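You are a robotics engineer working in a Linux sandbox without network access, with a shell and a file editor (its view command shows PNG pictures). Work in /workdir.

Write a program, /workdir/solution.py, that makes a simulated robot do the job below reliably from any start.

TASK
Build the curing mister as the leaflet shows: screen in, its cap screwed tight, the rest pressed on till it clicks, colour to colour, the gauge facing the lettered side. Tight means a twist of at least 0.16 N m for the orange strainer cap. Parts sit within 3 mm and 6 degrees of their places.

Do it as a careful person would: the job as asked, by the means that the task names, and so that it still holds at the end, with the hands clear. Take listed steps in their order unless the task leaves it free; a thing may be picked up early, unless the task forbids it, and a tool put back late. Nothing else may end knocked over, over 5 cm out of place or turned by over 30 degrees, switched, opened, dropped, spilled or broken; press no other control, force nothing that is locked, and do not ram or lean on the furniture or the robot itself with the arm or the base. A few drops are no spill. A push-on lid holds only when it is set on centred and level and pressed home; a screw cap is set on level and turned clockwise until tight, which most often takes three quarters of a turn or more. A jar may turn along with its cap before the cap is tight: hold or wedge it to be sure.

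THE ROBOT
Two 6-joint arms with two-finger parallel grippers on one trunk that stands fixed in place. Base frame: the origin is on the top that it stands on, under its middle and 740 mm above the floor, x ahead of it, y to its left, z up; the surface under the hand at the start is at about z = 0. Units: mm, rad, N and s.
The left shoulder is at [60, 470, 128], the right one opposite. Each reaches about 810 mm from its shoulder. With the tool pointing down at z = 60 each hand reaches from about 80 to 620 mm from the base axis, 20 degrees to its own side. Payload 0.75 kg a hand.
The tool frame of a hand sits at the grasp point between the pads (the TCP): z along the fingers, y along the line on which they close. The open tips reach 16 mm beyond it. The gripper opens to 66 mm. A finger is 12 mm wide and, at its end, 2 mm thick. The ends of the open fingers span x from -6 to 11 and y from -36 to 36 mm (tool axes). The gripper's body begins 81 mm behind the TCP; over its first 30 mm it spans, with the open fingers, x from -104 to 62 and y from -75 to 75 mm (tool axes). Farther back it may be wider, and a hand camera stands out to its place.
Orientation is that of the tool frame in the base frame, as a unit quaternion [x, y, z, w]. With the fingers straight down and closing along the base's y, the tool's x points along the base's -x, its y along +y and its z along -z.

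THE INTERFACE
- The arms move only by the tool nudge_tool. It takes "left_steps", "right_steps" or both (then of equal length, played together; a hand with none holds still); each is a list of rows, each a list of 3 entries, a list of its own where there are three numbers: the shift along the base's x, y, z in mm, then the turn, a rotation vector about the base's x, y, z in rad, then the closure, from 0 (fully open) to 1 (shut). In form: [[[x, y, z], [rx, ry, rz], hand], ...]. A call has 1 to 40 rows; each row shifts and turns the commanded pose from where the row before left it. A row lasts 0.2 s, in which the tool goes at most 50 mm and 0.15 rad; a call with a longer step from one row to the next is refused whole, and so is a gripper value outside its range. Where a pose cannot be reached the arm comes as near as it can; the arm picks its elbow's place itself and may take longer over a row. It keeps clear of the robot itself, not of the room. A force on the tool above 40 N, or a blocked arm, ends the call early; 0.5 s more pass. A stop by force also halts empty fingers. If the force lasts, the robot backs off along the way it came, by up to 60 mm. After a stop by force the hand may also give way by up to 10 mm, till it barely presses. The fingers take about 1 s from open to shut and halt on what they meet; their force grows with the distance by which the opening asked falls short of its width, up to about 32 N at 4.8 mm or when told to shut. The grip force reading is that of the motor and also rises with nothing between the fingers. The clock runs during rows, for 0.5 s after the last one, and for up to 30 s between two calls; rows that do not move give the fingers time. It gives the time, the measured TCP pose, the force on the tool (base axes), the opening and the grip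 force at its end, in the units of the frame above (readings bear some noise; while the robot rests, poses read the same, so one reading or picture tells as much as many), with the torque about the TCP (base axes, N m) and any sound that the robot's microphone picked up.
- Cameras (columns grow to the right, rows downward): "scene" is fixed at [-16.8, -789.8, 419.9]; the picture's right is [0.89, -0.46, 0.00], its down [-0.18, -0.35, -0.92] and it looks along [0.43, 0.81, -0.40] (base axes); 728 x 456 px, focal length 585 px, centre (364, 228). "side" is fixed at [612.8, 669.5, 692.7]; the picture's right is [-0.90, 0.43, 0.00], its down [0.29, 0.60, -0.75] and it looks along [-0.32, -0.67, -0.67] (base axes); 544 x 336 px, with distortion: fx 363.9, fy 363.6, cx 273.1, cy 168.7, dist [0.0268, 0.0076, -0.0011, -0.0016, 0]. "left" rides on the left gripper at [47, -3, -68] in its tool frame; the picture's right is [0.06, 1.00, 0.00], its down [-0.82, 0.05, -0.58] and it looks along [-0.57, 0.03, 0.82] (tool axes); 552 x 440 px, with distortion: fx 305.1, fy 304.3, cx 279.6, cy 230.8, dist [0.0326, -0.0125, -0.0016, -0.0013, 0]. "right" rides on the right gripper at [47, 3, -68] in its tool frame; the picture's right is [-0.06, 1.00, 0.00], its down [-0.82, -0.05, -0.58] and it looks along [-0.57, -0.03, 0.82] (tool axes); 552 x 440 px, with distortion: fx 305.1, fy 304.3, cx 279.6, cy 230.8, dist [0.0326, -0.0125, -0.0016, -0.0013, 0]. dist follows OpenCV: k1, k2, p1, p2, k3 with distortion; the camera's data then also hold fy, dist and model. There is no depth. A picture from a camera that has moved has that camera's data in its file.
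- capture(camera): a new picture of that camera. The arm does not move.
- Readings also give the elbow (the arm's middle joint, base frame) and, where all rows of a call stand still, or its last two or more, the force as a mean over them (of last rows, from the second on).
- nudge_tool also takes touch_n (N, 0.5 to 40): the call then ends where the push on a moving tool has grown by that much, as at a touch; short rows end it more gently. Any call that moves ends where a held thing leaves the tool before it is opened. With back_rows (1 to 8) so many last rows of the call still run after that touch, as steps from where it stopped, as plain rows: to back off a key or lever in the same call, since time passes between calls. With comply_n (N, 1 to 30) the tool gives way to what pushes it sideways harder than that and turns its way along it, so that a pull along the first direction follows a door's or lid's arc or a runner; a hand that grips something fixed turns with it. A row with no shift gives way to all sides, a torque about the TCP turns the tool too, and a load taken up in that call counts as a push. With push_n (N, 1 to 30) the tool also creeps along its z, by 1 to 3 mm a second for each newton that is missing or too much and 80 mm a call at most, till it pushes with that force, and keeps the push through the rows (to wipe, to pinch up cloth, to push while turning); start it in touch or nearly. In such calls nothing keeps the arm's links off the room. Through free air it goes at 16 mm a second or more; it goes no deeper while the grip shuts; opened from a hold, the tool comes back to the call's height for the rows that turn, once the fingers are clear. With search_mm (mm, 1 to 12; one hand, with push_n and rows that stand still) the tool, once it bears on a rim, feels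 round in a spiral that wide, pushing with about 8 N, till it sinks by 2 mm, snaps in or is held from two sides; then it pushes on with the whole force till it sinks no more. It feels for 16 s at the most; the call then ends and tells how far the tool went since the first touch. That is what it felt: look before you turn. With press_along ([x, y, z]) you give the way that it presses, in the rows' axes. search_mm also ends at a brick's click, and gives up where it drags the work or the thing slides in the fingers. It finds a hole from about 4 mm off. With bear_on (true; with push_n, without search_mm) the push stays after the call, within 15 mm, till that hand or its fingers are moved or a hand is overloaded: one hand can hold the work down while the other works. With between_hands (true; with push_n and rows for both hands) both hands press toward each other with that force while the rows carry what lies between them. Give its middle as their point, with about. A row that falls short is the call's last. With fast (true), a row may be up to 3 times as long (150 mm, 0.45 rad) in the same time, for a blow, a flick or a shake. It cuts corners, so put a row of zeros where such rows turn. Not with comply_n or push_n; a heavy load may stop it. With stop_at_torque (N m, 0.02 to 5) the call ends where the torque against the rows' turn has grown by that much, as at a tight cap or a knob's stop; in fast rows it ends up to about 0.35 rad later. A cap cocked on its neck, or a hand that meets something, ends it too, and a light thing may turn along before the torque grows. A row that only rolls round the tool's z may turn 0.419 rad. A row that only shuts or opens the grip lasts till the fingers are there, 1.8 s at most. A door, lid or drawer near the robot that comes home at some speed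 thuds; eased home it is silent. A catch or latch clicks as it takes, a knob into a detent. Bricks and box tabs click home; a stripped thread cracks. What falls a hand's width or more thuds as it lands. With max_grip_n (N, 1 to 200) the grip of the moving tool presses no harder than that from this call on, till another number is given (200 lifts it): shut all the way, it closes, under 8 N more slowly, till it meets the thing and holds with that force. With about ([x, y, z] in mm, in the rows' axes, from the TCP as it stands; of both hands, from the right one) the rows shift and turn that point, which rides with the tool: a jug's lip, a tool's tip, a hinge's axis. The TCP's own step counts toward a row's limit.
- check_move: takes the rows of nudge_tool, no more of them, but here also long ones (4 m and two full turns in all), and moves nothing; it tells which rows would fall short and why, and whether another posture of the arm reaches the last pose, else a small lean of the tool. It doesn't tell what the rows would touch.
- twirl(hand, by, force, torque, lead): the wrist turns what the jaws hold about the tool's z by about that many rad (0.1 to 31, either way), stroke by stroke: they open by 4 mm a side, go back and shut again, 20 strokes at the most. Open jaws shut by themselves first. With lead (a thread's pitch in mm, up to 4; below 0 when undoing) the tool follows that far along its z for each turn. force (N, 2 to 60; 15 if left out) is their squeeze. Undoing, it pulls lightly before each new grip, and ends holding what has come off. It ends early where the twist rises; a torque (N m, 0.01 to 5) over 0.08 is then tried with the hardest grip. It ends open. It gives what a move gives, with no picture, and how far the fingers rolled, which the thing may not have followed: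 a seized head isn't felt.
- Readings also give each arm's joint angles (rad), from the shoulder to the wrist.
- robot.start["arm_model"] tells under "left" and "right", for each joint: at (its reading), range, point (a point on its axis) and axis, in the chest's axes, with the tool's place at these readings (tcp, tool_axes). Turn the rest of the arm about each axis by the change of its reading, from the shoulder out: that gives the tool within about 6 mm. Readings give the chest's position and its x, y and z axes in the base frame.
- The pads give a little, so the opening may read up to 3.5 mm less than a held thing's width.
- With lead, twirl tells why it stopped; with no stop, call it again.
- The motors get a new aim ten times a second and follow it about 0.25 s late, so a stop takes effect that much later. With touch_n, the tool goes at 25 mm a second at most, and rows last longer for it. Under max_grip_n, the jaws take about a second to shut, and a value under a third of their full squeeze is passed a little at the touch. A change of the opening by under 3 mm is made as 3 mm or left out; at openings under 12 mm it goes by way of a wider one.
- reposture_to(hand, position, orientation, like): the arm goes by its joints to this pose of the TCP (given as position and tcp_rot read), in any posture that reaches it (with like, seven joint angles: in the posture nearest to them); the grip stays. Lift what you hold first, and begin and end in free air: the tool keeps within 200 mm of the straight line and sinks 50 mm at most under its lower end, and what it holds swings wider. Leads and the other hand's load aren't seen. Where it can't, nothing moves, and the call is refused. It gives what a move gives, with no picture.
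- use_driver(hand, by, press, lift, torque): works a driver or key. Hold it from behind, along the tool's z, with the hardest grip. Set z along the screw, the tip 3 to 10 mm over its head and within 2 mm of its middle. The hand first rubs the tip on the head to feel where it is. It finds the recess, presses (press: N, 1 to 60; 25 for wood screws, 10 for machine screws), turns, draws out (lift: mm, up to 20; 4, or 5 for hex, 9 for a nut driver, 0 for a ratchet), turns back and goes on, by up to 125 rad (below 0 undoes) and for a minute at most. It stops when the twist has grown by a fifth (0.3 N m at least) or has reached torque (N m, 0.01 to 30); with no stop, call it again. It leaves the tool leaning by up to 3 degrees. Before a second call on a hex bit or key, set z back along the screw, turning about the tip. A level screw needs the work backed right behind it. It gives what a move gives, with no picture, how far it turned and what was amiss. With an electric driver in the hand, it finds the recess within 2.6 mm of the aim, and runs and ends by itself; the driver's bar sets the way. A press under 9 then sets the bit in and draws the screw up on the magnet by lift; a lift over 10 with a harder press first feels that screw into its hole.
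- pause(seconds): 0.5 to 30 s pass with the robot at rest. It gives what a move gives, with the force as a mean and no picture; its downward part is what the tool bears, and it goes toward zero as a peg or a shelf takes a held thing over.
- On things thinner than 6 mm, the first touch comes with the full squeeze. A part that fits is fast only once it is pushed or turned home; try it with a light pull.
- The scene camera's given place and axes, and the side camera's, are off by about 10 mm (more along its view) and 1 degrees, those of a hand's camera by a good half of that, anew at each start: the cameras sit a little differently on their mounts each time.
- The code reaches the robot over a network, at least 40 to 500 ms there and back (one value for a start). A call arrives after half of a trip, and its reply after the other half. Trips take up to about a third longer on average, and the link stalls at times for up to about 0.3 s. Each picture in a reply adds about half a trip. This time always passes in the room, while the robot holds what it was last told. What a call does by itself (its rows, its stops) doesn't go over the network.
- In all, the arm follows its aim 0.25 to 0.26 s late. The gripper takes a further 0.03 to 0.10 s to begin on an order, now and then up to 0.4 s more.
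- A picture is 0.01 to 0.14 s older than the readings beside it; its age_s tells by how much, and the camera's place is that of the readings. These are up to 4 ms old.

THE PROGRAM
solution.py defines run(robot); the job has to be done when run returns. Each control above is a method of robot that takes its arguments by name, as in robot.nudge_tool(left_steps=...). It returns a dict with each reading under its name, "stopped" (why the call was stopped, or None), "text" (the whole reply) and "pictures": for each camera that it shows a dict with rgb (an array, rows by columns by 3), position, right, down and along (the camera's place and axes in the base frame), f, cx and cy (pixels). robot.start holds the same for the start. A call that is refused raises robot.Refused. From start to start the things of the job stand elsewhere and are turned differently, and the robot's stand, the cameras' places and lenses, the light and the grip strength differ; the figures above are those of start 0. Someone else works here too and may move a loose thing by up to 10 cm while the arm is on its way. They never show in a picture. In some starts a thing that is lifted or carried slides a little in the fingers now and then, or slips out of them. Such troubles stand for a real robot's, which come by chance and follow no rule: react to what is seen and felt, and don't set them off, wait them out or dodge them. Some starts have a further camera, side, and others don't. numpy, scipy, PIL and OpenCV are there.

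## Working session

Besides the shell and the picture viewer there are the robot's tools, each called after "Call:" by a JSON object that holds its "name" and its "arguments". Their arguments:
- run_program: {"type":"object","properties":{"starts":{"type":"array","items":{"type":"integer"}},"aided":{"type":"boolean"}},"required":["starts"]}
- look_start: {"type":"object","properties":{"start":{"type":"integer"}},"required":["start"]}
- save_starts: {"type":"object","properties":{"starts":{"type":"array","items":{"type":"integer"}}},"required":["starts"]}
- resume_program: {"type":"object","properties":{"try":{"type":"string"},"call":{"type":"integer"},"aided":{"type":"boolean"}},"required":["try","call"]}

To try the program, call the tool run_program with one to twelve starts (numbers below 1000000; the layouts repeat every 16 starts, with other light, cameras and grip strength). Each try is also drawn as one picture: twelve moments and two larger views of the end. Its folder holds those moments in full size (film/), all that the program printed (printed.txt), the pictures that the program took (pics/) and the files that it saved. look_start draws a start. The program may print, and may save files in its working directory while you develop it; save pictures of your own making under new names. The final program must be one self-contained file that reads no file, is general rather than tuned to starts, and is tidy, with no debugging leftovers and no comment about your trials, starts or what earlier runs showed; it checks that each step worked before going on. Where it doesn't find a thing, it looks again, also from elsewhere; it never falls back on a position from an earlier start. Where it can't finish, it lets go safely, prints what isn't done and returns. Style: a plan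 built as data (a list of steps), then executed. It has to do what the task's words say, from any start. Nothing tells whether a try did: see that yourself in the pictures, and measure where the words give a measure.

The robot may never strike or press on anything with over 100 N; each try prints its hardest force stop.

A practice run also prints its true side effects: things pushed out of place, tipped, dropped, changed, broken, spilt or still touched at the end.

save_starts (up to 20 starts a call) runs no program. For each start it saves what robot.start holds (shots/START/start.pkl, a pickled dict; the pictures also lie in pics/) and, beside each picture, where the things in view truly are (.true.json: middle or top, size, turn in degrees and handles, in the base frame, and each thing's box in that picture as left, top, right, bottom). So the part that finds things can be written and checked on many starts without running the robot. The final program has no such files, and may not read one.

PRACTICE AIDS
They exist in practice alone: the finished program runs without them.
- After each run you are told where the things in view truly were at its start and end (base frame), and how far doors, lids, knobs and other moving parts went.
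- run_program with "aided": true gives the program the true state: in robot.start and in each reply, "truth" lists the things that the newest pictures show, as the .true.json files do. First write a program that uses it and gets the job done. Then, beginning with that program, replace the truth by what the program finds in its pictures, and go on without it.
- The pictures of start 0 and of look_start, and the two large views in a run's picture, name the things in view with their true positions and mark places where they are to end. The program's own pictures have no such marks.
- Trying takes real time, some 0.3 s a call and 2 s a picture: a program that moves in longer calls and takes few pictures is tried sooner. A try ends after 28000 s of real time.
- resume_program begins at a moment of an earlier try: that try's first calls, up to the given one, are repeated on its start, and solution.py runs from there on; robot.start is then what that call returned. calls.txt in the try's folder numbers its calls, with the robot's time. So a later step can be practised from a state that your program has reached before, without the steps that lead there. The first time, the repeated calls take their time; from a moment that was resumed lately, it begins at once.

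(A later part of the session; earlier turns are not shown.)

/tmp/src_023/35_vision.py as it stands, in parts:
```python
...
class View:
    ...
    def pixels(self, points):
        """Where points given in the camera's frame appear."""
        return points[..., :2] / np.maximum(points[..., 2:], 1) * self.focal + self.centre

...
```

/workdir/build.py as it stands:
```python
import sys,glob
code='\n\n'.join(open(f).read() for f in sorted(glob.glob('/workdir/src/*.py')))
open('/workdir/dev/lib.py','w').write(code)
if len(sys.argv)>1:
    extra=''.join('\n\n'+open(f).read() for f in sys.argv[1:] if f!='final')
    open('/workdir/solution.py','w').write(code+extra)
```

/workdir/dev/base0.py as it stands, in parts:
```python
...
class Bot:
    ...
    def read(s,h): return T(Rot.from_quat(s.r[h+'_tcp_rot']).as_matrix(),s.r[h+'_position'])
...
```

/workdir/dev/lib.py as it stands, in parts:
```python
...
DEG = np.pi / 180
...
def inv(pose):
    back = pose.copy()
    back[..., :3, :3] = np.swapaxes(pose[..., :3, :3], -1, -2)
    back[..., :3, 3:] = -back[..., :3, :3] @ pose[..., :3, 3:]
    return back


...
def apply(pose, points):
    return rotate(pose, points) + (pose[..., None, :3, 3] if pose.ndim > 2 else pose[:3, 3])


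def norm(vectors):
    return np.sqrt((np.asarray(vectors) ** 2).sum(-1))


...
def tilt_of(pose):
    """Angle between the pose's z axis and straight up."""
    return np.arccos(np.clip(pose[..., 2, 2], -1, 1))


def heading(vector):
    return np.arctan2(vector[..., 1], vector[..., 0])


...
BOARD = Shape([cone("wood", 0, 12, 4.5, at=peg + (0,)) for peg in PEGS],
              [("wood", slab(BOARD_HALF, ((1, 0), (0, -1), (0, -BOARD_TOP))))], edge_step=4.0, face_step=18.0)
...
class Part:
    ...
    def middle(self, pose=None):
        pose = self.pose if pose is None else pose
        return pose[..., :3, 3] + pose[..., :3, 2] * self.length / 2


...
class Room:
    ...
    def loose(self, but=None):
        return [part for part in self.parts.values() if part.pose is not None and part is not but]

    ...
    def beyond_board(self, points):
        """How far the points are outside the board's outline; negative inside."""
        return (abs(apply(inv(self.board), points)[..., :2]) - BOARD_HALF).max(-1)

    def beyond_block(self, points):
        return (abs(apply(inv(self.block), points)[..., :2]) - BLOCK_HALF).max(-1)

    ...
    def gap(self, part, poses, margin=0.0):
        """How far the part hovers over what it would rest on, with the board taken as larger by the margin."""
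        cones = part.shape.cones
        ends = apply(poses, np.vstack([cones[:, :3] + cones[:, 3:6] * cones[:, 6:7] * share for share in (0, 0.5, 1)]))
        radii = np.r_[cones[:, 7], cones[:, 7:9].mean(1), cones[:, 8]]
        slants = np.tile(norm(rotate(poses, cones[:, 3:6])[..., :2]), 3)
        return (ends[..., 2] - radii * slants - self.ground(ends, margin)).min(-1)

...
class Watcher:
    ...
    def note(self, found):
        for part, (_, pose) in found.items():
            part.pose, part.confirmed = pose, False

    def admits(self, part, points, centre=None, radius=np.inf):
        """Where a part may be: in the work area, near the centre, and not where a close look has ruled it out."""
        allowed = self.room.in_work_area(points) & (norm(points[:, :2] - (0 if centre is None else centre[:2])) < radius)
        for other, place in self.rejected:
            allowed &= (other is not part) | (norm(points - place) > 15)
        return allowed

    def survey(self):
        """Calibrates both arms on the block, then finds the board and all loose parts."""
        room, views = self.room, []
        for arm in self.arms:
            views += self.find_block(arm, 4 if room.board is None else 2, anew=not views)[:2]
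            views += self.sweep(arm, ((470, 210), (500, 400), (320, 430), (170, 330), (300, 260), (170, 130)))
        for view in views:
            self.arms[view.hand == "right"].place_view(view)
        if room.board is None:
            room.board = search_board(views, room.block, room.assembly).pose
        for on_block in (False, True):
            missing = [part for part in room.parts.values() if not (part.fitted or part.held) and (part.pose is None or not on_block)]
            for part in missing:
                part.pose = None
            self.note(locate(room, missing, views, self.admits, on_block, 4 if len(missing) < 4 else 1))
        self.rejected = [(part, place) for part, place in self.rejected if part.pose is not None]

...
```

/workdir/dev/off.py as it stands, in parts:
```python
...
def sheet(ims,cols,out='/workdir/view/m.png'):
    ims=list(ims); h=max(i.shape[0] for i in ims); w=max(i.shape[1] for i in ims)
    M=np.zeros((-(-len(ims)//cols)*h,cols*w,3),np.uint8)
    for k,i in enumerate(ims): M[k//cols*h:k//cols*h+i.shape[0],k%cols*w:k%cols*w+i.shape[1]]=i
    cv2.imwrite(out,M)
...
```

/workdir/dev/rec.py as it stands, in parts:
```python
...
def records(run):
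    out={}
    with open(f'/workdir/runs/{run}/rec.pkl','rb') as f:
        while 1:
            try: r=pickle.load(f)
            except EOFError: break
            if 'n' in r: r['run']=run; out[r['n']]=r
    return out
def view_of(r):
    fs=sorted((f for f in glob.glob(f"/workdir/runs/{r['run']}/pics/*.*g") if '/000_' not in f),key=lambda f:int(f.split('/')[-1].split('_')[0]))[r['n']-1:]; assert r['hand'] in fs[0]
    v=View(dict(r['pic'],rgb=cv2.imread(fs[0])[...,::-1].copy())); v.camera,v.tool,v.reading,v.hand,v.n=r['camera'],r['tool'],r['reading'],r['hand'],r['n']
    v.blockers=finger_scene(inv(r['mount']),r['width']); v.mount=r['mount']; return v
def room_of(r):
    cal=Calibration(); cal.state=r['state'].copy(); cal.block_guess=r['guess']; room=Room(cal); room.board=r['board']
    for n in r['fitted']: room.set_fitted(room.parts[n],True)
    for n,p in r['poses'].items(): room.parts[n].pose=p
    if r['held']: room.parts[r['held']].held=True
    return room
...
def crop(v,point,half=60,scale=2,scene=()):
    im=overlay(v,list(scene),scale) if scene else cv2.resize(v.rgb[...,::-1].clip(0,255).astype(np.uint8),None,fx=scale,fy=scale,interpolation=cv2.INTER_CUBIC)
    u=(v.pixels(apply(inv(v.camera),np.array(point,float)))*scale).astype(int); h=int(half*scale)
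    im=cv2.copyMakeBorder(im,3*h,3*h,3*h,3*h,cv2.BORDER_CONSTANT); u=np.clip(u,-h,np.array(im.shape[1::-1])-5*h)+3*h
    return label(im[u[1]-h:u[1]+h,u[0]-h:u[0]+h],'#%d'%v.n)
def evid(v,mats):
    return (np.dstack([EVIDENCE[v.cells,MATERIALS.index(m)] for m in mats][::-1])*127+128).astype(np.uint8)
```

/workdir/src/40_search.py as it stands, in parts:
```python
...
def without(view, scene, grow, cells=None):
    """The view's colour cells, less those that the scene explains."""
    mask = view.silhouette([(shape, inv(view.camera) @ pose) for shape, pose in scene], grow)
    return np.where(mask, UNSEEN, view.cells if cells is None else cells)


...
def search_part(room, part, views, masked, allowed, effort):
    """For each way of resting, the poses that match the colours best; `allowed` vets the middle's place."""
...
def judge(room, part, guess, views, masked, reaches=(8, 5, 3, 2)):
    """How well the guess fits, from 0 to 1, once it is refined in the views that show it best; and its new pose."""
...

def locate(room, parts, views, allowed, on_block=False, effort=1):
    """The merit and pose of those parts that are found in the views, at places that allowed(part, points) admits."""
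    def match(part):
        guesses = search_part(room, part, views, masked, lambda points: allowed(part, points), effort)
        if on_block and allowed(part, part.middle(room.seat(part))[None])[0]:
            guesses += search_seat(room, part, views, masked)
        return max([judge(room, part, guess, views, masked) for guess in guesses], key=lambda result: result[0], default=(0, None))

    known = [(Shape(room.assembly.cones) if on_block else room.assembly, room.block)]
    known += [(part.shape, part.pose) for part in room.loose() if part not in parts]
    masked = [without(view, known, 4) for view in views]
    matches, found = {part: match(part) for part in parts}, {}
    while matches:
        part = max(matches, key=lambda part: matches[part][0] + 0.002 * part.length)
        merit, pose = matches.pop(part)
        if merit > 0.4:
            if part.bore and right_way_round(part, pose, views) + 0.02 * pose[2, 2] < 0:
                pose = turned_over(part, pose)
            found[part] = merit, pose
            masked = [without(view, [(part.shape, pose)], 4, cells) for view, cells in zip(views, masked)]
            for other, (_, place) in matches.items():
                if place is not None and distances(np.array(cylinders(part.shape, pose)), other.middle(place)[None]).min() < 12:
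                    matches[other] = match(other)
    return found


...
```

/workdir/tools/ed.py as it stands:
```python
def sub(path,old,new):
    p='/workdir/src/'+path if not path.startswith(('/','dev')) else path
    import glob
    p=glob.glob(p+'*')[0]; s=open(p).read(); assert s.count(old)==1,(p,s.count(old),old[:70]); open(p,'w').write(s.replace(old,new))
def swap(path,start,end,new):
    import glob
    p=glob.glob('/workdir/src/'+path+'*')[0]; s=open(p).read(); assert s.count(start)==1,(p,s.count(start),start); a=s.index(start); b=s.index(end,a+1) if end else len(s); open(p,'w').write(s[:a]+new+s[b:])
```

```bash
cd /workdir; cat src/35_vision.py | sed -n 60,228p; cat > dev/t_one.py <<'EOF'
from t_inspect import *
run,name,n=sys.argv[1],sys.argv[2],int(sys.argv[3]); R=records(run); room=room_of(R[n]); p=room.parts[name]; V=[view_of(R[n-1]),view_of(R[n])]
t=R[n]['truth'].get(name); print(t, 'old',p.middle(),tilt_of(p.pose)/DEG,'board',room.board[:3,3],heading(room.board[:,0])/DEG,'beyond',room.beyond_board(p.middle()))
old=p.pose; c=p.middle(); p.pose=None
masked=[without(v,[(room.assembly,room.block)]+[(q.shape,q.pose) for q in room.loose()],4) for v in V]
G=[old]+search_part(room,p,V,masked,lambda x:norm(x-c)<60,int(sys.argv[4]) if len(sys.argv)>4 else 1); res=[]
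for g in G:
    m,P=judge(room,p,g,V,masked); res.append((m,P)); print('guess',p.middle(g)-t['centre'],round(tilt_of(g)/DEG),'->%.2f'%m,p.middle(P)-t['centre'],round(tilt_of(P)/DEG),'gap',room.gap(p,P).round(1))
P=max(res,key=lambda r:r[0])[1]
ims=[crop(v,c,60,3,[(p.shape,P),(BOARD,room.board)]) for v in V]
for v in V:
    u=v.pixels(apply(inv(v.camera),c)).astype(int); e=cv2.copyMakeBorder(evid(v,(p.colours*3)[:3]),60,60,60,60,0); ims.append(cv2.resize(e[u[1]:u[1]+120,u[0]:u[0]+120],None,fx=3,fy=3))
sheet(ims,4,'/workdir/view/%s.png'%(sys.argv[5] if len(sys.argv)>5 else 'm'))
EOF
cd dev; python3 t_one.py 023_start56 "hose tail" 125 1 m; python3 t_one.py 023_start58 "drain cap" 136 1 n; python3 -c "
import cv2,numpy as np; cv2.imwrite('/workdir/view/m.png',np.vstack([cv2.imread('/workdir/view/%s.png'%k) for k in 'mn']))"
```

```text
                if points[:, 2].max() > 10:
                    pixels = np.clip(self.pixels(points), -9000, 9000).round().astype(np.int32)
                    cv2.fillConvexPoly(mask, cv2.convexHull(pixels), 1)
        return cv2.dilate(mask, np.ones((2 * grow + 1,) * 2, np.uint8)) > 0

    def colours(self, hidden):
        """Each pixel's two log colour ratios, less the picture's cast, and log brightness against its surroundings."""
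        rgb = cv2.GaussianBlur(self.rgb, (0, 0), 0.7) + np.float32(10)
        grey = rgb.mean(2)
        small = np.where(hidden, np.median(grey[~hidden]), grey)[4::8, 4::8].clip(0, 255).astype(np.uint8)
        window = int(np.clip(8 * self.focal[0] / max(self.camera[2, 3], 1), 6, 24)) * 2 + 1
        around = cv2.resize(cv2.medianBlur(small, window).astype(np.float32), grey.shape[::-1])
        features = np.log(np.dstack([rgb[..., 0] / rgb[..., 1], rgb[..., 2] / rgb[..., 1], grey / around]))
        some = features[::11, ::11][~hidden[::11, ::11]]
        casts = np.stack(np.meshgrid(*[np.arange(-7, 8) * 0.02] * 2, [0.0]), -1).reshape(-1, 1, 3)
        fits = COMMONNESS[colour_cells(some - casts)].mean(1) - (norm(casts[:, 0]) / 0.2) ** 2
        return features - casts[fits.argmax(), 0].astype(np.float32)

    @cached_property
    def cells(self):
        hidden = self.silhouette(self.blockers, 3)
        cells = colour_cells(self.colours(hidden))
        cells[hidden] = cells[[0, -1]] = cells[:, [0, -1]] = UNSEEN
        return cells

    def cells_at(self, pixels, cells=None):
        column, row = np.moveaxis(np.clip(pixels + 0.5, 0, self.size - 1).astype(np.int32), -1, 0)
        return (self.cells if cells is None else cells)[row, column]


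def agreement(shape, poses, view, cells=None):
    """For each pose: the seen area of the shape (mm^2) and that area weighted by colour evidence."""
    points, normals, areas, materials = shape.skin
    poses = inv(view.camera) @ poses
    points, normals = apply(poses, points), rotate(poses, normals)
    seen = view.cells_at(view.pixels(points), cells)
    areas = areas * np.maximum(-(points * normals).sum(-1) / norm(points), 0) * (seen != UNSEEN)
    return areas.sum(-1), (areas * EVIDENCE[seen, materials]).sum(-1)


def visible_edges(view, scene):
    """Edge points of scene[0] that part two materials: points, outward image normals, inner material."""
    shape, pose = scene[0]
    points, ways = shape.outline(inv(pose)[:3, 3])
    placed = apply(pose, points)
    keep = view.shows(view.pixels(placed)) & (placed[:, 2] > 15)
    points, placed, pixels = points[keep], placed[keep], view.pixels(placed[keep])
    normals = unit(view.pixels(placed + 0.1 * rotate(pose, ways[keep])) - pixels)[:, ::-1] * [1, -1]
    rays = view.rays(np.vstack([pixels + normals * offset for offset in (0, -0.4, 0.4, -2, 2)]))
    depth, material, item = (values.reshape(5, -1) for values in cast(scene, rays))
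    keep = ((depth[0] > norm(placed) - 0.5) & (material[1] != material[2])
            & (material[1] == material[3]) & (material[2] == material[4]))
    flip = (item[1] != 0) & (item[2] == 0)
    normals[flip] *= -1
    return points[keep], normals[keep], np.where(flip, material[2], material[1])[keep]


def find_edges(view, pixels, normals, inner, reach):
    """Offset along each normal to the likeliest edge, and its weight."""
    offsets = np.arange(-reach - 2.5, reach + 2.51, 0.5)
    line = pixels[:, None] + normals[:, None] * offsets[:, None]
    profile = sum(view.sample(line + side * normals[:, None, ::-1] * [1, -1]) for side in (-1, 0, 1)) / 3
    logs = np.log(profile + 12)
    logs -= 0.7 * logs.mean(2, keepdims=True)
    strength, contrast = norm(profile[:, 7:-3] - profile[:, 3:-7]), norm(logs[:, 7:-3] - logs[:, 3:-7])
    evidence = EVIDENCE[view.cells_at(line), inner[:, None]]
    peaks = np.zeros(strength.shape, bool)
    peaks[:, 1:-1] = (strength[:, 1:-1] >= strength[:, 2:]) & (strength[:, 1:-1] > strength[:, :-2])
    offsets = offsets[5:-5]
    score = (peaks * np.minimum(contrast, 0.3) * np.exp(-0.5 * (offsets / reach) ** 2)
             * np.exp(0.5 * (evidence[:, :-10] - evidence[:, 10:])))
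    rows, best = np.arange(len(pixels)), np.clip(score.argmax(1), 1, len(offsets) - 2)
    before, top, after = (strength[rows, best + step] for step in (-1, 0, 1))
    fine = np.clip(0.5 * (before - after) / (before - 2 * top + after - 1e-9), -1, 1)
    return offsets[best] + 0.5 * fine, (score[rows, best] > 0.04) * np.minimum(top / 20, 1)


def edge_rows(view, points, normals, pivot):
    """How far each edge point moves along its normal (px) per step about the pivot; all in the camera's frame."""
    scaled = normals * view.focal / points[:, 2:]
    rows = np.c_[scaled, -(scaled * points[:, :2]).sum(1) / points[:, 2]]
    return np.c_[rows, np.cross(points - pivot, rows)]


def stiffness(spread, axes=np.eye(4)):
    """Information matrix of a pose from its spreads (3 in mm, 3 in degrees) along the given axes."""
    both = np.kron(np.eye(2), axes[:3, :3])
    return both @ np.diag((np.array(spread) * [1, 1, 1, DEG, DEG, DEG]) ** -2.0) @ both.T


@dataclass
class Fit:
    pose: np.ndarray
    information: np.ndarray
    support: float
    count: int


def fit_edges(shape, pose, views, prior, others=(), reaches=(5, 3, 2), anchor=None, play=0.01):
    """Refines a pose on the edges in the views.

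    The prior ties it to the anchor, the others may hide it, and each view may be off by `play` pixels.
    """
    anchor, slips = pose if anchor is None else anchor, np.zeros(2 * len(views))
    ties = np.diag(np.r_[np.zeros(6), np.full(len(slips), play ** -2.0)])
    ties[:6, :6] = prior
    for reach in reaches:
        matches = []
        for index, view in enumerate(views):
            to_camera = inv(view.camera)
            scene = [(thing, to_camera @ place) for thing, place in [(shape, pose), *others]] + view.blockers
            points, normals, inner = visible_edges(view, scene)
            if len(points):
                pixels = view.pixels(apply(scene[0][1], points)) + slips[2 * index:][:2]
                offsets, weights = find_edges(view, pixels, normals, inner, reach)
                matches.append((view, points, normals, np.kron(np.eye(len(views))[index], normals),
                                pixels + normals * offsets[:, None], weights))
        if not matches:
            return Fit(pose, np.zeros((6, 6)), 0.0, 0)
        weights = np.concatenate([match[-1] for match in matches])
        for _ in range(4):
            rows, misses = [], []
            for view, points, normals, slip_rows, found, _ in matches:
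                seen = inv(view.camera) @ pose
                placed = apply(seen, points)
                own_rows = edge_rows(view, placed, normals, seen[:3, 3]).reshape(-1, 3) @ view.camera[:3, :3].T
                rows.append(np.hstack([own_rows.reshape(-1, 6), slip_rows]))
                misses.append(((found - view.pixels(placed)) * normals).sum(1) - slip_rows @ slips)
            rows, misses = np.vstack(rows), np.concatenate(misses)
            weighted = rows.T * weights / (1 + (misses / max(0.5, reach / 4)) ** 2)
            step = np.linalg.solve(weighted @ rows + ties, weighted @ misses + ties @ np.r_[between(pose, anchor), -slips])
            pose, slips = moved(pose, step[:6]), slips + step[6:]
    return Fit(pose, (weighted @ rows)[:6, :6], np.mean((weights > 0.4) & (abs(misses) < 1)), len(misses))


def finger_edges(view, tool, width):
    """The fingers' outline: points in the tool frame, their pixels and outward image normals."""
    points, ways = finger_outline(width)
    pixels = view.pixels(apply(tool, points))
    return points, pixels, unit(view.pixels(apply(tool, points + 0.1 * ways)) - pixels)[..., ::-1] * [1, -1]


def fit_mount(views, widths, mount):
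    """The camera's pose in the tool frame, from the dark fingers' outlines; None if they aren't found."""
    start = inv(mount)
    grid = np.stack(np.meshgrid(np.arange(-18, 19, 2), np.arange(-18, 19, 2), np.arange(-27, 28, 3)), -1).reshape(-1, 3)
    tools, scores = shift(*grid.T) @ start, 0
    for view, width in zip(views, widths):
        _, pixels, normals = finger_edges(view, tools, width)
        inside, outside = (view.sample(pixels + side * normals).mean(2) for side in (-5, 5))
        scores += (np.clip(np.log((outside + 8) / (inside + 8)), 0, 0.7) * (inside < 80) * view.shows(pixels)).sum(1)
    tool, prior = tools[scores.argmax()], stiffness((4, 4, 7, 0.7, 0.7, 0.7))
    for reach in (9, 6, 4, 3, 2, 2):
        lines = []
        for view, width in zip(views, widths):
            points, pixels, normals = finger_edges(view, tool, width)
            offsets = np.arange(-reach - 1, reach + 1.01, 0.25)
            grey = view.sample(pixels[:, None] + normals[:, None] * offsets[:, None]).mean(2)
            rise = (grey[:, 8:] - grey[:, :-8]) * (grey[:, :-8] < grey.min(1, keepdims=True) * 2 + 40)
            keep = view.shows(pixels, 8) & (rise.max(1) > 10)
            found = pixels + normals * offsets[4:-4][rise.argmax(1), None]
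            lines.append((view, points[keep], normals[keep], found[keep]))
        for _ in range(6):
            rows = np.vstack([edge_rows(view, apply(tool, points), normals, tool[:3, 3]) for view, points, normals, _ in lines])
            misses = np.concatenate([((found - view.pixels(apply(tool, points))) * normals).sum(1)
                                     for view, points, normals, found in lines])
            weighted = rows.T / (max(0.4, reach / 5) ** 2 + misses ** 2)
            tool = moved(tool, np.linalg.solve(weighted @ rows + prior, weighted @ misses + prior @ between(tool, start)))
    return inv(tool) if np.sum(abs(misses) < 0.7) > 70 * len(views) else None
{'name': 'blue hose tail', 'centre': [525.0, 301.0, 18.0], 'size': [21.0, 21.0, 46.0], 'yaw': -31.0, 'tilt': 122, 'foot_top_z': [-5.0, 40.0]} old [530.09 302.3   16.81] 122.18831741434035 board [358.3   49.98  12.01] 0.09927728407873719 beyond 7.221030836880061
guess [ 5.09  1.3  -1.19] 122 ->0.85 [ 3.62 -0.27 -0.02] 123 gap 0.1
guess [4.87 1.63 4.92] 106 ->0.47 [5.77 3.08 2.82] 113 gap 4.6
{'name': 'black drain cap', 'centre': [190.0, 300.0, 22.0], 'size': [19.0, 19.0, 20.0], 'yaw': 65.0, 'tilt': 0, 'foot_top_z': [12.0, 32.0]} old [184.33 300.32  20.61] 0.07170669338508424 board [350.77  53.2   12.01] 0.6463893059547741 beyond -1.354167012874143
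guess [-5.67  0.32 -1.39] 0 ->0.95 [-6.8   0.42 -0.81] 0 gap -0.8
guess [-12.33   0.32 -12.85] 88 ->0.20 [ -9.57  -0.71 -14.39] 91 gap -14.0
guess [-18.02  -7.76 -10.38] 111 ->0.17 [-17.29  -5.6   -9.88] 109 gap 0.4
guess [-31.04 -12.65 -10.69] 84 ->0.02 [-33.78 -11.76 -10.46] 84 gap 1.1
guess [-8.04  1.43 -0.53] 0 ->0.96 [-6.82  0.41 -0.8 ] 0 gap -0.8
```

View /workdir/view/m.png

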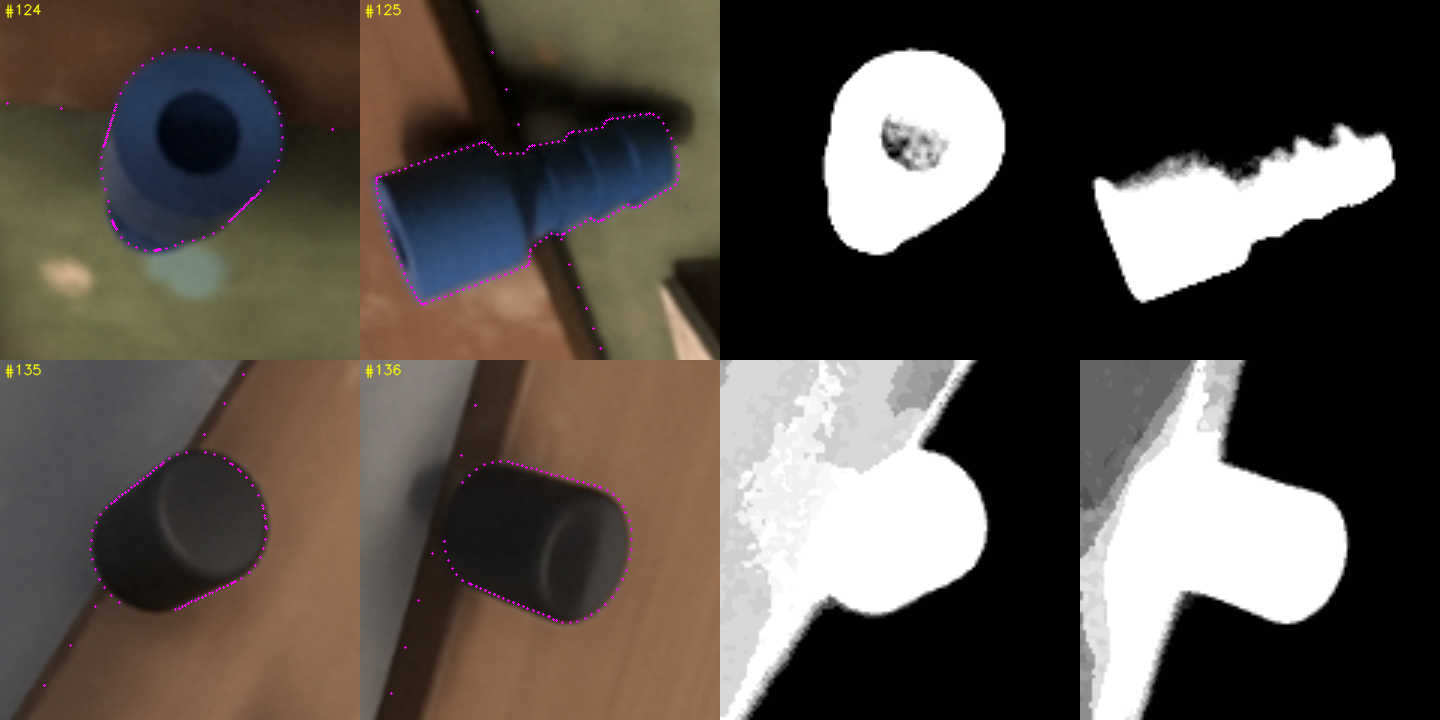

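```bash
cd /workdir; cat > /tmp/e1.py <<'EOF'
exec(open('/workdir/tools/ed.py').read())
sub('40','''def locate(room, parts, views, allowed, on_block=False, effort=1):
    """The merit and pose of those parts that are found in the views, at places that allowed(part, points) admits."""
    def match(part):
        guesses = search_part(room, part, views, masked, lambda points: allowed(part, points), effort)
''','''def locate(room, parts, views, allowed, on_block=False, effort=1, hints=()):
    """The merit and pose of those parts that are found in the views, at places that allowed(part, points) admits.

    hints: pairs of a part and a pose in which it has been seen.
    """
    def match(part):
        guesses = search_part(room, part, views, masked, lambda points: allowed(part, points), effort)
        guesses += [pose for other, pose in hints if other is part]
''')
sub('70','''        part.pose = None
        found = locate(room, [part] + rivals, views, lambda other, points: norm(points - centre) < (60 if other is part else 20),
                       room.beyond_block(centre) < 30) if views else {}''','''        hints, part.pose = [(part, part.pose)], None
        found = locate(room, [part] + rivals, views, lambda other, points: norm(points - centre) < (60 if other is part else 20),
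                       room.beyond_block(centre) < 30, 3, hints) if views else {}''')
sub('70','''            for part in missing:
                part.pose = None
            self.note(locate(room, missing, views, self.admits, on_block, 4 if len(missing) < 4 else 1))''','''            hints = [(part, part.pose) for part in missing if part.pose is not None]
            for part in missing:
                part.pose = None
            self.note(locate(room, missing, views, self.admits, on_block, 4 if len(missing) < 4 else 2, hints))''')
EOF
python3 /tmp/e1.py; python3 build.py; cd dev; (python3 t_inspect.py 023 > /tmp/a1.txt &  python3 t_inspect.py 022 021 > /tmp/b1.txt; wait); cat /tmp/a1.txt /tmp/b1.txt
```

```text
184 cases; mean merit 0.886; time 0.41Traceback (most recent call last):
  File "/workdir/dev/t_inspect.py", line 31, in <module>
    out=[r for c in cases(sys.argv[1:]) if (r:=one(*c))]
                    ~~~~~^^^^^^^^^^^^^^
  File "/workdir/dev/t_inspect.py", line 6, in cases
    L=open(f'/workdir/runs/{run}/log.txt').read().split('\n'); R=None
      ~~~~^^^^^^^^^^^^^^^^^^^^^^^^^^^^^^^^
FileNotFoundError: [Errno 2] No such file or directory: '/workdir/runs/021_start0/log.txt'
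```

```bash
cd /workdir/dev; ls ../runs | sed -n '36,200p' | tr '\n' ' '; (python3 t_inspect.py 022 > /tmp/b1.txt & python3 t_inspect.py 020 019 > /tmp/a1.txt; wait); cat /tmp/a1.txt /tmp/b1.txt; df -h /workdir | tail -1; du -sh ../runs
```

```text
015_start13 016_start10 016_start13 016_start3 017_start2 017_start4 017_start7 018_start32 018_start33 018_start34 018_start35 018_start36 018_start37 018_start38 018_start39 019_start40 019_start41 019_start42 019_start43 019_start44 019_start45 019_start46 019_start47 020_start0 021_start0 021_start2 022_start48 022_start49 022_start50 022_start51 022_start52 022_start53 022_start54 022_start55 023_start56 023_start57 023_start58 023_start59 023_start60 023_start61 023_start62 023_start63 023_start64 023_start65 023_start66 023_start69 022_start52 26 screen near True m 0.53 [ 0.71 -3.77 -2.65] [87. 90.]
022_start54 37 strainer cap near False m 0.58 [-5.53  0.67 -2.65] [0. 0.]
122 cases; mean merit 0.895; time 0.44
/dev/vda        252G  4.6G   77G   6% /
3.1G	../runsTraceback (most recent call last):
  File "/workdir/dev/t_inspect.py", line 31, in <module>
    out=[r for c in cases(sys.argv[1:]) if (r:=one(*c))]
                    ~~~~~^^^^^^^^^^^^^^
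  File "/workdir/dev/t_inspect.py", line 6, in cases
    L=open(f'/workdir/runs/{run}/log.txt').read().split('\n'); R=None
      ~~~~^^^^^^^^^^^^^^^^^^^^^^^^^^^^^^^^
FileNotFoundError: [Errno 2] No such file or directory: '/workdir/runs/020_start0/log.txt'
```

```bash
cd /workdir; for f in runs/023*/log.txt; do awk -v F=${f:14:2} '/press_home lean/{lean=$0} /find_in_hand>/{fih=$0} /press_on_ledge/{n=split(lean,a," "); print F, "lean",a[6], substr($0,20), "|", substr(fih,index(fih,"change"),42), substr(fih,index(fih,"tilt")); w=1} w&&/heard .*snap/{print "      snap"; } w&&/sits_right/{print "      ",substr($0,18,18),substr($0,index($0,"TRUE"),40); w=0}' $f; done; grep -c "press_home lean" runs/023*/log.txt | tr '\n' ' '; python3 tools/leans.py 023
```

```text
56 lean 32 press_on_ledge green riser 5.0 | change [-0.6  0.1  0.2 -0.2 -3.4  0.1] y - tilt 2/2
      snap
        sits_right> True  TRUE off [ 0. -2.  0.] tilt 0 yaw 122 bl
56 lean 33 press_on_ledge yellow riser 7.0 | change [-3.3  0.2  0.5 -1.2 -9.5  0.5] y 0 tilt 9/9
      snap
        sits_right> True  TRUE off [ 1. -1.  0.] tilt 0 yaw -168 b
56 lean 45 press_on_ledge yellow nozzle 7.4 | change [ -2.8   0.1   0.8  -0.3 -11.4   0. tilt 10/12
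      snap
        sits_right> True  TRUE off [ 0. -1.  0.] tilt 1 yaw -102 b
57 lean 54 press_on_ledge green riser 5.4 | change [ 2.7 -0.2  2.7  0.5  8.4  0.5] y - tilt 7/6
      snap
        sits_right> True  TRUE off [1. 1. 0.] tilt 0 yaw 91 blk [3
57 lean 44 press_on_ledge yellow nozzle 6.9 | change [ 2.4  0.1  1.2 -0.4 10.5 -0.2] y 0 tilt 10/9
      snap
        sits_right> True  TRUE off [1. 1. 1.] tilt 3 yaw -27 blk [
57 lean 43 press_on_ledge red nozzle 8.4 | change [ -2.3  -0.    1.3   0.3 -10.   -0. tilt 9/10
      snap
        sits_right> True  TRUE off [0. 1. 0.] tilt 1 yaw 176 blk [
57 lean 43 press_on_ledge gauge 5.8 | change [-4.9 -0.2  1.5  0.2 -6.9 -0.3] y 0 tilt 5/6
      snap
        sits_right> True  TRUE off [-0.  1.  0.] tilt 0 yaw 1 blk 
59 lean 32 press_on_ledge green riser 5.3 | change [-0.5 -0.  -0.1  0.3 -1.7 -0.2] y 0 tilt 1/1
      snap
        sits_right> True  TRUE off [-1. -0.  0.] tilt 0 yaw -9 blk
60 lean 33 press_on_ledge green riser 5.0 | change [-0.2  0.  -0.2 -0.2 -2.   0.1] y - tilt 1/1
      snap
        sits_right> True  TRUE off [-1. -1.  0.] tilt 0 yaw 99 blk
60 lean 30 press_on_ledge yellow riser 5.0 | change [ 0.3 -0.  -0.2  0.  -0.1 -0. ] y - tilt 1/1
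      snap
        sits_right> True  TRUE off [ 1. -0.  0.] tilt 0 yaw 119 bl
61 lean 33 press_on_ledge yellow riser 7.9 | change [ -2.3   0.    0.3  -0.1 -10.    0. tilt 9/10
      snap
        sits_right> True  TRUE off [ 2. -1.  0.] tilt 0 yaw 175 bl
61 lean 50 press_on_ledge yellow knob 5.0 | change [-0.2 -0.1 -0.2  0.1 -0.6  0.2] y - tilt 2/177
        sits_right> False TRUE off [-68. -71. -28.] tilt 70 yaw -1
62 lean 43 press_on_ledge green riser 6.6 | change [-2.7  0.   0.5 -0.1 -7.6  0.1] y - tilt 6/6
      snap
        sits_right> True  TRUE off [1. 1. 0.] tilt 0 yaw 82 blk [3
62 lean 32 press_on_ledge yellow riser 7.3 | change [-0.4  0.   0.2 -0.1 -1.8  0.1] y - tilt 0/1
      snap
        sits_right> True  TRUE off [-0.  1.  0.] tilt 0 yaw -105 b
62 lean 38 press_on_ledge red riser 10.7 | change [-13.4  -0.   -2.1  -1.1 -13.1   0. tilt 11/19
        sits_right> False TRUE off [-1. -6.  4.] tilt 12 yaw -172 
62 lean 45 press_on_ledge yellow nozzle 9.1 | change [ -4.5  -0.1   1.8   0.5 -18.9  -0. tilt 18/18
        sits_right> True  TRUE off [-0.  1.  6.] tilt 1 yaw 179 bl
62 lean 43 press_on_ledge red nozzle 8.8 | change [ 4.7 -0.1  0.7 -0.1 12.2 -0. ] y - tilt 12/13
      snap
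        sits_right> True  TRUE off [-1.  0.  1.] tilt 2 yaw 152 bl
62 lean 23 press_on_ledge yellow knob 6.8 | change [-1.7  0.2  0.2 -0.6 -6.9  0.2] y 0 tilt 7/7
      snap
        sits_right> True  TRUE off [-0.  2.  0.] tilt 0 yaw 28 blk
64 lean 34 press_on_ledge yellow riser 8.0 | change [-5.  -0.1 -0.   0.5 -9.2 -0.3] y - tilt 9/9
      snap
        sits_right> True  TRUE off [-1.  0.  0.] tilt 0 yaw 10 blk
64 lean 42 press_on_ledge yellow nozzle 9.0 | change [ -2.9  -0.1   1.9   0.3 -12.5  -0. tilt 12/13
      snap
        sits_right> True  TRUE off [-2. -1.  1.] tilt 7 yaw 150 bl
69 lean 33 press_on_ledge yellow riser 6.5 | change [-3.3  0.1 -0.1 -0.6 -8.   0.3] y - tilt 7/8
      snap
        sits_right> True  TRUE off [0. 1. 0.] tilt 0 yaw 124 blk [
69 lean 43 press_on_ledge yellow nozzle 8.0 | change [ -4.1   0.1   0.9  -0.4 -13.4   0. tilt 12/13
      snap
        sits_right> True  TRUE off [1. 0. 0.] tilt 1 yaw 172 blk [
69 lean 42 press_on_ledge gauge 6.6 | change [-4.6 -0.5  2.5  0.5 -7.  -0.6] y - tilt 6/7
      snap
        sits_right> True  TRUE off [0. 1. 0.] tilt 0 yaw 2 blk [36
69 lean 58 press_on_ledge green knob 9.3 | change [ 6.5 -0.1  0.9 -0.  10.5 -0. ] y 0 tilt 10/13
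      snap
        sits_right> True  TRUE off [1. 1. 0.] tilt 0 yaw -55 blk [
69 lean 42 press_on_ledge yellow knob 8.2 | change [ -2.4   0.    2.    0.1 -10.6  -0. tilt 10/9
      snap
        sits_right> True  TRUE off [1. 0. 0.] tilt 0 yaw 148 blk [
runs/023_start56/log.txt:12 runs/023_start57/log.txt:13 runs/023_start58/log.txt:11 runs/023_start59/log.txt:12 runs/023_start60/log.txt:12 runs/023_start61/log.txt:13 runs/023_start62/log.txt:14 runs/023_start63/log.txt:12 runs/023_start64/log.txt:12 runs/023_start65/log.txt:12 runs/023_start66/log.txt:12 runs/023_start69/log.txt:12 drain cap        0 x2   n min/med 160 183 sup 0.87 0.88 dpitch 1.8 2.2 wig 11 
drain cap       12 x4   n min/med  95 125 sup 0.81 0.89 dpitch 0.7 0.9 wig 1111 
drain cap       24 x4   n min/med 164 176 sup 0.83 0.89 dpitch 0.5 1.5 wig 1111 
drain cap       34 x1   n min/med  89  89 sup 0.61 0.61 dpitch 4.7 4.7 wig 6 
drain cap       44 x1   n min/med 557 557 sup 0.84 0.84 dpitch 1.9 1.9 wig 1 
gauge          -64 x1   n min/med 293 293 sup 0.74 0.74 dpitch 0.0 0.0 wig 1 
gauge          -54 x2   n min/med 361 376 sup 0.83 0.84 dpitch 0.0 0.0 wig 11 
gauge          -44 x1   n min/med 495 495 sup 0.77 0.77 dpitch 0.4 0.4 wig 1 
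gauge            0 x1   n min/med 203 203 sup 0.61 0.61 dpitch 3.3 3.3 wig 3 
gauge           12 x4   n min/med 135 243 sup 0.67 0.68 dpitch 0.2 0.3 wig 3111 
gauge           44 x3   n min/med 402 453 sup 0.86 0.89 dpitch 0.0 0.2 wig 111 
knob           -54 x6   n min/med 269 480 sup 0.65 0.74 dpitch 0.3 2.3 wig 141211 
knob            12 x12  n min/med 383 514 sup 0.61 0.75 dpitch 0.2 1.6 wig 121111131111 
knob            24 x10  n min/med 312 492 sup 0.74 0.80 dpitch 0.1 0.2 wig 1111111211 
knob            34 x4   n min/med 354 432 sup 0.68 0.77 dpitch 0.2 0.3 wig 1111 
knob            44 x5   n min/med 367 406 sup 0.79 0.84 dpitch 0.1 0.7 wig 11111 
nozzle         -64 x9   n min/med 264 346 sup 0.76 0.82 dpitch 0.1 0.1 wig 411112111 
nozzle         -54 x3   n min/med 278 347 sup 0.81 0.89 dpitch 0.1 0.1 wig 319 
nozzle         -44 x2   n min/med 482 488 sup 0.95 0.96 dpitch 0.1 0.1 wig 11 
nozzle         -34 x1   n min/med 364 364 sup 0.98 0.98 dpitch 0.1 0.1 wig 1 
nozzle          12 x2   n min/med 765 781 sup 0.83 0.88 dpitch 0.2 0.3 wig 11 
nozzle          44 x18  n min/med  42 231 sup 0.71 0.81 dpitch 0.2 1.1 wig 211111111291211121 
nozzle          54 x1   n min/med 153 153 sup 0.91 0.91 dpitch 0.1 0.1 wig 1 
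riser          -54 x4   n min/med 158 190 sup 0.76 0.79 dpitch 0.1 0.1 wig 2111 
riser          -44 x1   n min/med 231 231 sup 0.98 0.98 dpitch 0.0 0.0 wig 2 
riser           12 x1   n min/med 345 345 sup 0.91 0.91 dpitch 0.1 0.1 wig 1 
riser           34 x21  n min/med  87 237 sup 0.77 0.88 dpitch 0.1 0.7 wig 111113311121221111311 
riser           44 x8   n min/med 181 249 sup 0.67 0.83 dpitch 0.1 0.4 wig 11113212 
riser           54 x1   n min/med 121 121 sup 0.90 0.90 dpitch 0.0 0.0 wig 1 
riser           64 x1   n min/med 268 268 sup 0.79 0.79 dpitch 0.4 0.4 wig 2 
screen         -64 x1   n min/med 183 183 sup 0.76 0.76 dpitch 0.6 0.6 wig 1 
screen           0 x7   n min/med 100 172 sup 0.66 0.78 dpitch 0.0 0.1 wig 6111111 
screen          12 x1   n min/med 189 189 sup 0.85 0.85 dpitch 0.1 0.1 wig 3 
screen          24 x2   n min/med  74 107 sup 0.82 0.83 dpitch 0.1 0.1 wig 11 
screen          34 x1   n min/med  84  84 sup 0.77 0.77 dpitch 0.1 0.1 wig a 
strainer cap   -34 x1   n min/med 277 277 sup 0.80 0.80 dpitch 0.6 0.6 wig 2 
strainer cap    12 x3   n min/med  81 208 sup 0.77 0.80 dpitch 1.0 1.1 wig 211 
strainer cap    24 x5   n min/med  52 102 sup 0.70 0.74 dpitch 0.2 1.6 wig 11211 
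strainer cap    34 x1   n min/med  65  65 sup 0.83 0.83 dpitch 0.3 0.3 wig 2 
strainer cap    44 x2   n min/med 142 142 sup 0.69 0.73 dpitch 0.9 1.8 wig 11 
tail           -54 x5   n min/med 295 328 sup 0.61 0.69 dpitch 3.8 4.7 wig 5f461 ['it does not go']
tail           -44 x1   n min/med 404 404 sup 0.79 0.79 dpitch 0.2 0.2 wig 1 
tail            12 x4   n min/med 192 238 sup 0.87 0.92 dpitch 0.1 0.1 wig 1111 
tail            44 x3   n min/med 274 315 sup 0.86 0.87 dpitch 0.1 0.3 wig 111 
```

```bash
cd /workdir; ls runs/023_start64; grep -n -A14 "press_on_ledge yellow nozzle" runs/023_start64/log.txt | cut -c1-170; cd dev; python3 - <<'EOF'
from t_path import *
for run in sorted(r.split('/')[-1] for r in glob.glob('/workdir/runs/023*')):
    R=records(run); T={}
    for n in sorted(R):
        for k,t in R[n]['truth'].items():
            if k in R[n]['fitted']: T.setdefault(k,[]).append(t['tilt'])
    print(run,{k:v for k,v in T.items() if max(v)>2 and k!='screen'})
EOF
```

```text
calls.txt
film
film.png
log.txt
pics
printed.txt
rec.pkl
solution.py
248: 498   807   33    press_on_ledge yellow nozzle 9.0
249- 502   813   33     push over [-0.8 -0.2 18.6] tilt [-0.4 -0.9  0.6] F [1.0, 1.3, -9.2] T [0.4, -0.15, -0.13] w 32.6
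250- 502   813   33     settle> True [-0.2 -0.5 -1.2]
251- 504   815   33     push over [-0.3 -0.2 19.1] tilt [ 0.6 -1.   1. ] F [7.4, 15.0, 17.4] T [-0.19, 0.15, 0.09] w 6.7
252- 505   816   33     !! stopped None heard snap
253- 505   816   33     push over [-1.3 -2.9 16. ] tilt [-0.5 -1.3  1.2] F [4.8, 10.7, 16.5] T [0.36, -0.29, -0.11] w 6.4
254- 505   816   33   let_go F [4.8, 10.7, 16.5] T [0.36, -0.29, -0.11] w 6.4
255- 510   823   33     take_in> #84 True sup 0.92 n 547 moved [-0.1 -0.3  0.1  0. ]
256- 510   823   33    fit_on_seat> #84 [ 0.2  0.5  0.7  4.8 -2.7  0. ]
257- 510   823   33   sits_right> True err [-4.6  3.6 -1. ] tilt 0/7 TRUE off [-2. -1.  1.] tilt 7 yaw 150 blk [359.0, 169.0] -176.0
258- 510   823   33  press_on> DONE yellow nozzle
259- 510   823   33  press_on red nozzle
260- 510   823   33   inspect red nozzle
261- 517   836   34    locate> #86 red nozzle 0.88 err [2.5 3.9 0.4] tilt 91/90
262- 517   836   35   route> right lean -64 r 10 cost 6.5 spot None
023_start56 {'green nozzle': [5, 5, 5, 5, 5, 5, 4, 4, 4, 4, 4, 4, 4, 4, 3, 3, 3, 3, 3, 3, 3, 3, 3, 3, 3, 3, 3, 3, 3, 3, 3, 3, 3, 3, 3, 3, 3, 3, 3, 3, 3, 3, 3, 3, 3, 3, 3, 3, 3, 3, 3, 3, 3, 3, 3, 3, 3, 3, 3, 3, 3, 3, 3, 3, 3, 3, 3, 3, 3, 2, 2, 2, 2, 2, 2, 2, 2, 2, 2, 2, 2, 2, 2, 2, 2, 2, 2, 2, 2, 2, 2, 2, 2, 2, 2, 2, 2]}
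023_start57 {'yellow nozzle': [3, 3, 3, 3, 3, 3, 3, 2, 2, 2, 2, 2, 2, 2, 2, 2, 2, 2, 2, 2, 2, 2, 2, 2, 2, 2, 2, 2, 2, 2, 2, 2, 2, 2, 2, 2, 2, 2, 2, 2, 2, 2, 2, 2, 2, 2, 2, 2, 2, 2, 2, 2, 2, 2, 2, 2, 2, 2, 1, 1, 1, 1, 1, 1, 1, 1, 1, 1, 1]}
023_start58 {}
023_start59 {}
023_start60 {}
023_start61 {'red nozzle': [5, 5, 5, 5, 5, 5, 4, 4, 4, 4, 4, 4, 4, 4, 4, 4, 4, 4, 4, 4, 4, 4, 4, 4, 4, 4, 4, 4, 4, 4, 4, 4, 4, 4, 3, 3, 3, 3, 3, 3, 3, 3, 3, 3, 3, 3, 3, 3, 3, 3, 3, 3, 3, 3, 3, 3, 3, 3, 3, 3, 3, 3, 3, 2]}
023_start62 {}
023_start63 {'yellow nozzle': [3, 3, 3, 3, 3, 3, 3, 3, 3, 3, 3, 3, 3, 3, 3, 3, 3, 2, 2, 2, 2, 2, 2, 2, 2, 2, 2, 2, 2, 2, 2, 2, 2, 2, 2, 2, 2, 2, 2, 2, 2, 2, 2, 2, 2, 2, 2, 2, 2, 2, 2, 2, 2, 2, 2, 2, 2, 1, 1, 1, 1, 1, 1, 1, 1, 1, 1, 1, 1, 1, 1, 1, 1, 1, 1, 1]}
023_start64 {'green nozzle': [3, 3, 3, 3, 3, 3, 2, 2, 2, 2, 2, 2, 2, 2, 2, 2, 2, 2, 2, 2, 2, 2, 2, 2, 2, 2, 2, 2, 2, 2, 2, 2, 2, 2, 2, 2, 2, 2, 2, 2, 2, 2, 2, 2, 2, 2, 2, 2, 2, 2, 2, 2, 2, 2, 2, 2, 2, 2, 2, 2, 2, 2, 2, 1, 1, 1, 1, 1, 1, 1, 1], 'yellow nozzle': [7, 7, 7, 7, 7, 7, 6, 6, 6, 6, 6, 6, 6, 6, 6, 6, 6, 5, 5, 5, 5, 5, 5, 5, 5, 5, 5, 5, 5, 5, 5, 5, 5, 5, 5, 5, 4, 4, 4, 4, 4, 4, 4, 4, 4, 4, 4, 4, 4, 4, 4, 4, 4, 4, 4, 3, 3, 3, 3, 3, 3, 3, 3]}
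023_start65 {}
023_start66 {}
023_start69 {}
```

```bash
cd /workdir; for s in 63 56 57 58 59 60 61 62 64 65 66 69; do awk -v S=$s '/press_on hose tail/{w=1} w&&/route>/{r=$0} w&&/find_in_hand/&&r~/lean -54/&&k<4{k++; print S,substr($0,18,140)} /DONE hose/{w=0}' runs/023_start$s/log.txt; done
```

```text
63   find_in_hand> #144 sup 0.89 n 91 change [-0.6 -0.   0.2  0.1  0.3  0.1] y -0.0 w 19.9 err [-3.   6.8 -2.2] tilt 96/97
63   find_in_hand> #145 sup 0.74 n 85 change [ 1.4  0.9  1.2 -0.8  2.7 -1. ] y 0.9 w 19.9 err [-2.3  5.9 -0.5] tilt 2/1
63   find_in_hand> #146 sup 0.83 n 65 change [ 1.1 -0.1  0.9  0.   2.2  0. ] y 0.8 w 19.9 err [-2.7  5.3 -0.1] tilt 3/3
63   find_in_hand> #147 sup 0.88 n 57 change [ 0.4  0.1  0.1 -0.1  1.5 -0.1] y 0.9 w 19.9 err [-2.   5.4  0.9] tilt 2/4
59   find_in_hand> #142 sup 0.77 n 91 change [ 0.1  0.2 -0.7 -0.4  0.6 -0.5] y 0.1 w 19.7 err [-2.9  4.1 -0.5] tilt 97/97
59   find_in_hand> #143 sup 0.72 n 83 change [ 0.5 -0.  -0.4 -0.1  0.5 -0.1] y 0.1 w 19.7 err [0.2 3.  0.5] tilt 0/1
59   find_in_hand> #144 sup 0.82 n 67 change [ 2.3  0.6  2.1 -0.6  4.6 -0.6] y 0.7 w 19.7 err [-0.9  2.9  0.9] tilt 5/1
59   find_in_hand> #145 sup 0.61 n 59 change [ 3.3  0.4  2.7 -0.4  7.4 -0.4] y 1.1 w 19.7 err [-2.4  1.5  1.1] tilt 8/2
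64   find_in_hand> #136 sup 0.89 n 92 change [-0.5  0.1 -0.1 -0.2  0.6 -0.3] y 0.0 w 19.9 err [-5.3  2.7 -1.3] tilt 97/97
64   find_in_hand> #137 sup 0.65 n 85 change [ 0.2  0.1  0.1 -0.1  0.2 -0.1] y 0.1 w 19.9 err [-4.1  3.2 -0.7] tilt 1/1
64   find_in_hand> #138 sup 0.83 n 77 change [ 2.3  0.3  2.  -0.4  4.7 -0.4] y 0.4 w 19.9 err [-5.4  3.   0. ] tilt 5/0
64   find_in_hand> #139 sup 0.82 n 66 change [ 0.3  0.2 -0.9 -0.9  7.8 -0.8] y 0.6 w 19.7 err [-4.3  3.7 -0.4] tilt 7/7
65   find_in_hand> #138 sup 0.92 n 98 change [-0.6  0.2  0.1 -0.5  0.5 -0.7] y 0.3 w 20.1 err [6.7 1.5 0. ] tilt 97/97
65   find_in_hand> #139 sup 0.69 n 89 change [ 0.  -0.1  0.2  0.1 -0.1  0.1] y 0.3 w 20.1 err [ 5.9  0.9 -0.2] tilt 2/2
65   find_in_hand> #140 sup 0.72 n 80 change [ 1.8  0.1  1.5 -0.2  3.8 -0.2] y 0.4 w 20.1 err [7.  1.1 1. ] tilt 4/0
65   find_in_hand> #141 sup 0.76 n 71 change [ 3.  -0.6  1.6  0.7  8.1  0.6] y -0.2 w 20.1 err [6.7 2.  1. ] tilt 8/1
66   find_in_hand> #137 sup 0.94 n 93 change [-1.3 -0.   0.9  0.1 -0.1  0.1] y -0.0 w 19.9 err [ 0.9 -2.5  1.7] tilt 97/97
66   find_in_hand> #138 sup 0.76 n 83 change [ 0.2 -0.1 -0.1  0.1  0.2  0.1] y -0.2 w 19.9 err [0.6 0.5 0.5] tilt 0/1
66   find_in_hand> #139 sup 0.81 n 73 change [ 1.3  1.   1.5 -0.9  3.  -1.1] y 0.8 w 19.9 err [-0.1 -0.4  0.5] tilt 3/1
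```

```bash
cd /workdir/dev; python3 - <<'EOF'
from t_path import *
ims=[]
for run,ns in (('023_start59',(142,143,144,145)),('023_start65',(138,139,140,141))):
    R=records(run)
    for n in ns:
        r=R[n]; v=view_of(r); room=room_of(r); p=room.parts['hose tail']; g=R[n+1]['grasp'] if R[n+1]['held'] else r['grasp']
        ims.append(crop(v,p.middle(r['tool']@g),56,3,[(p.shape,r['tool']@g)]))
sheet(ims,4)
EOF
```

```text
(no output)
```

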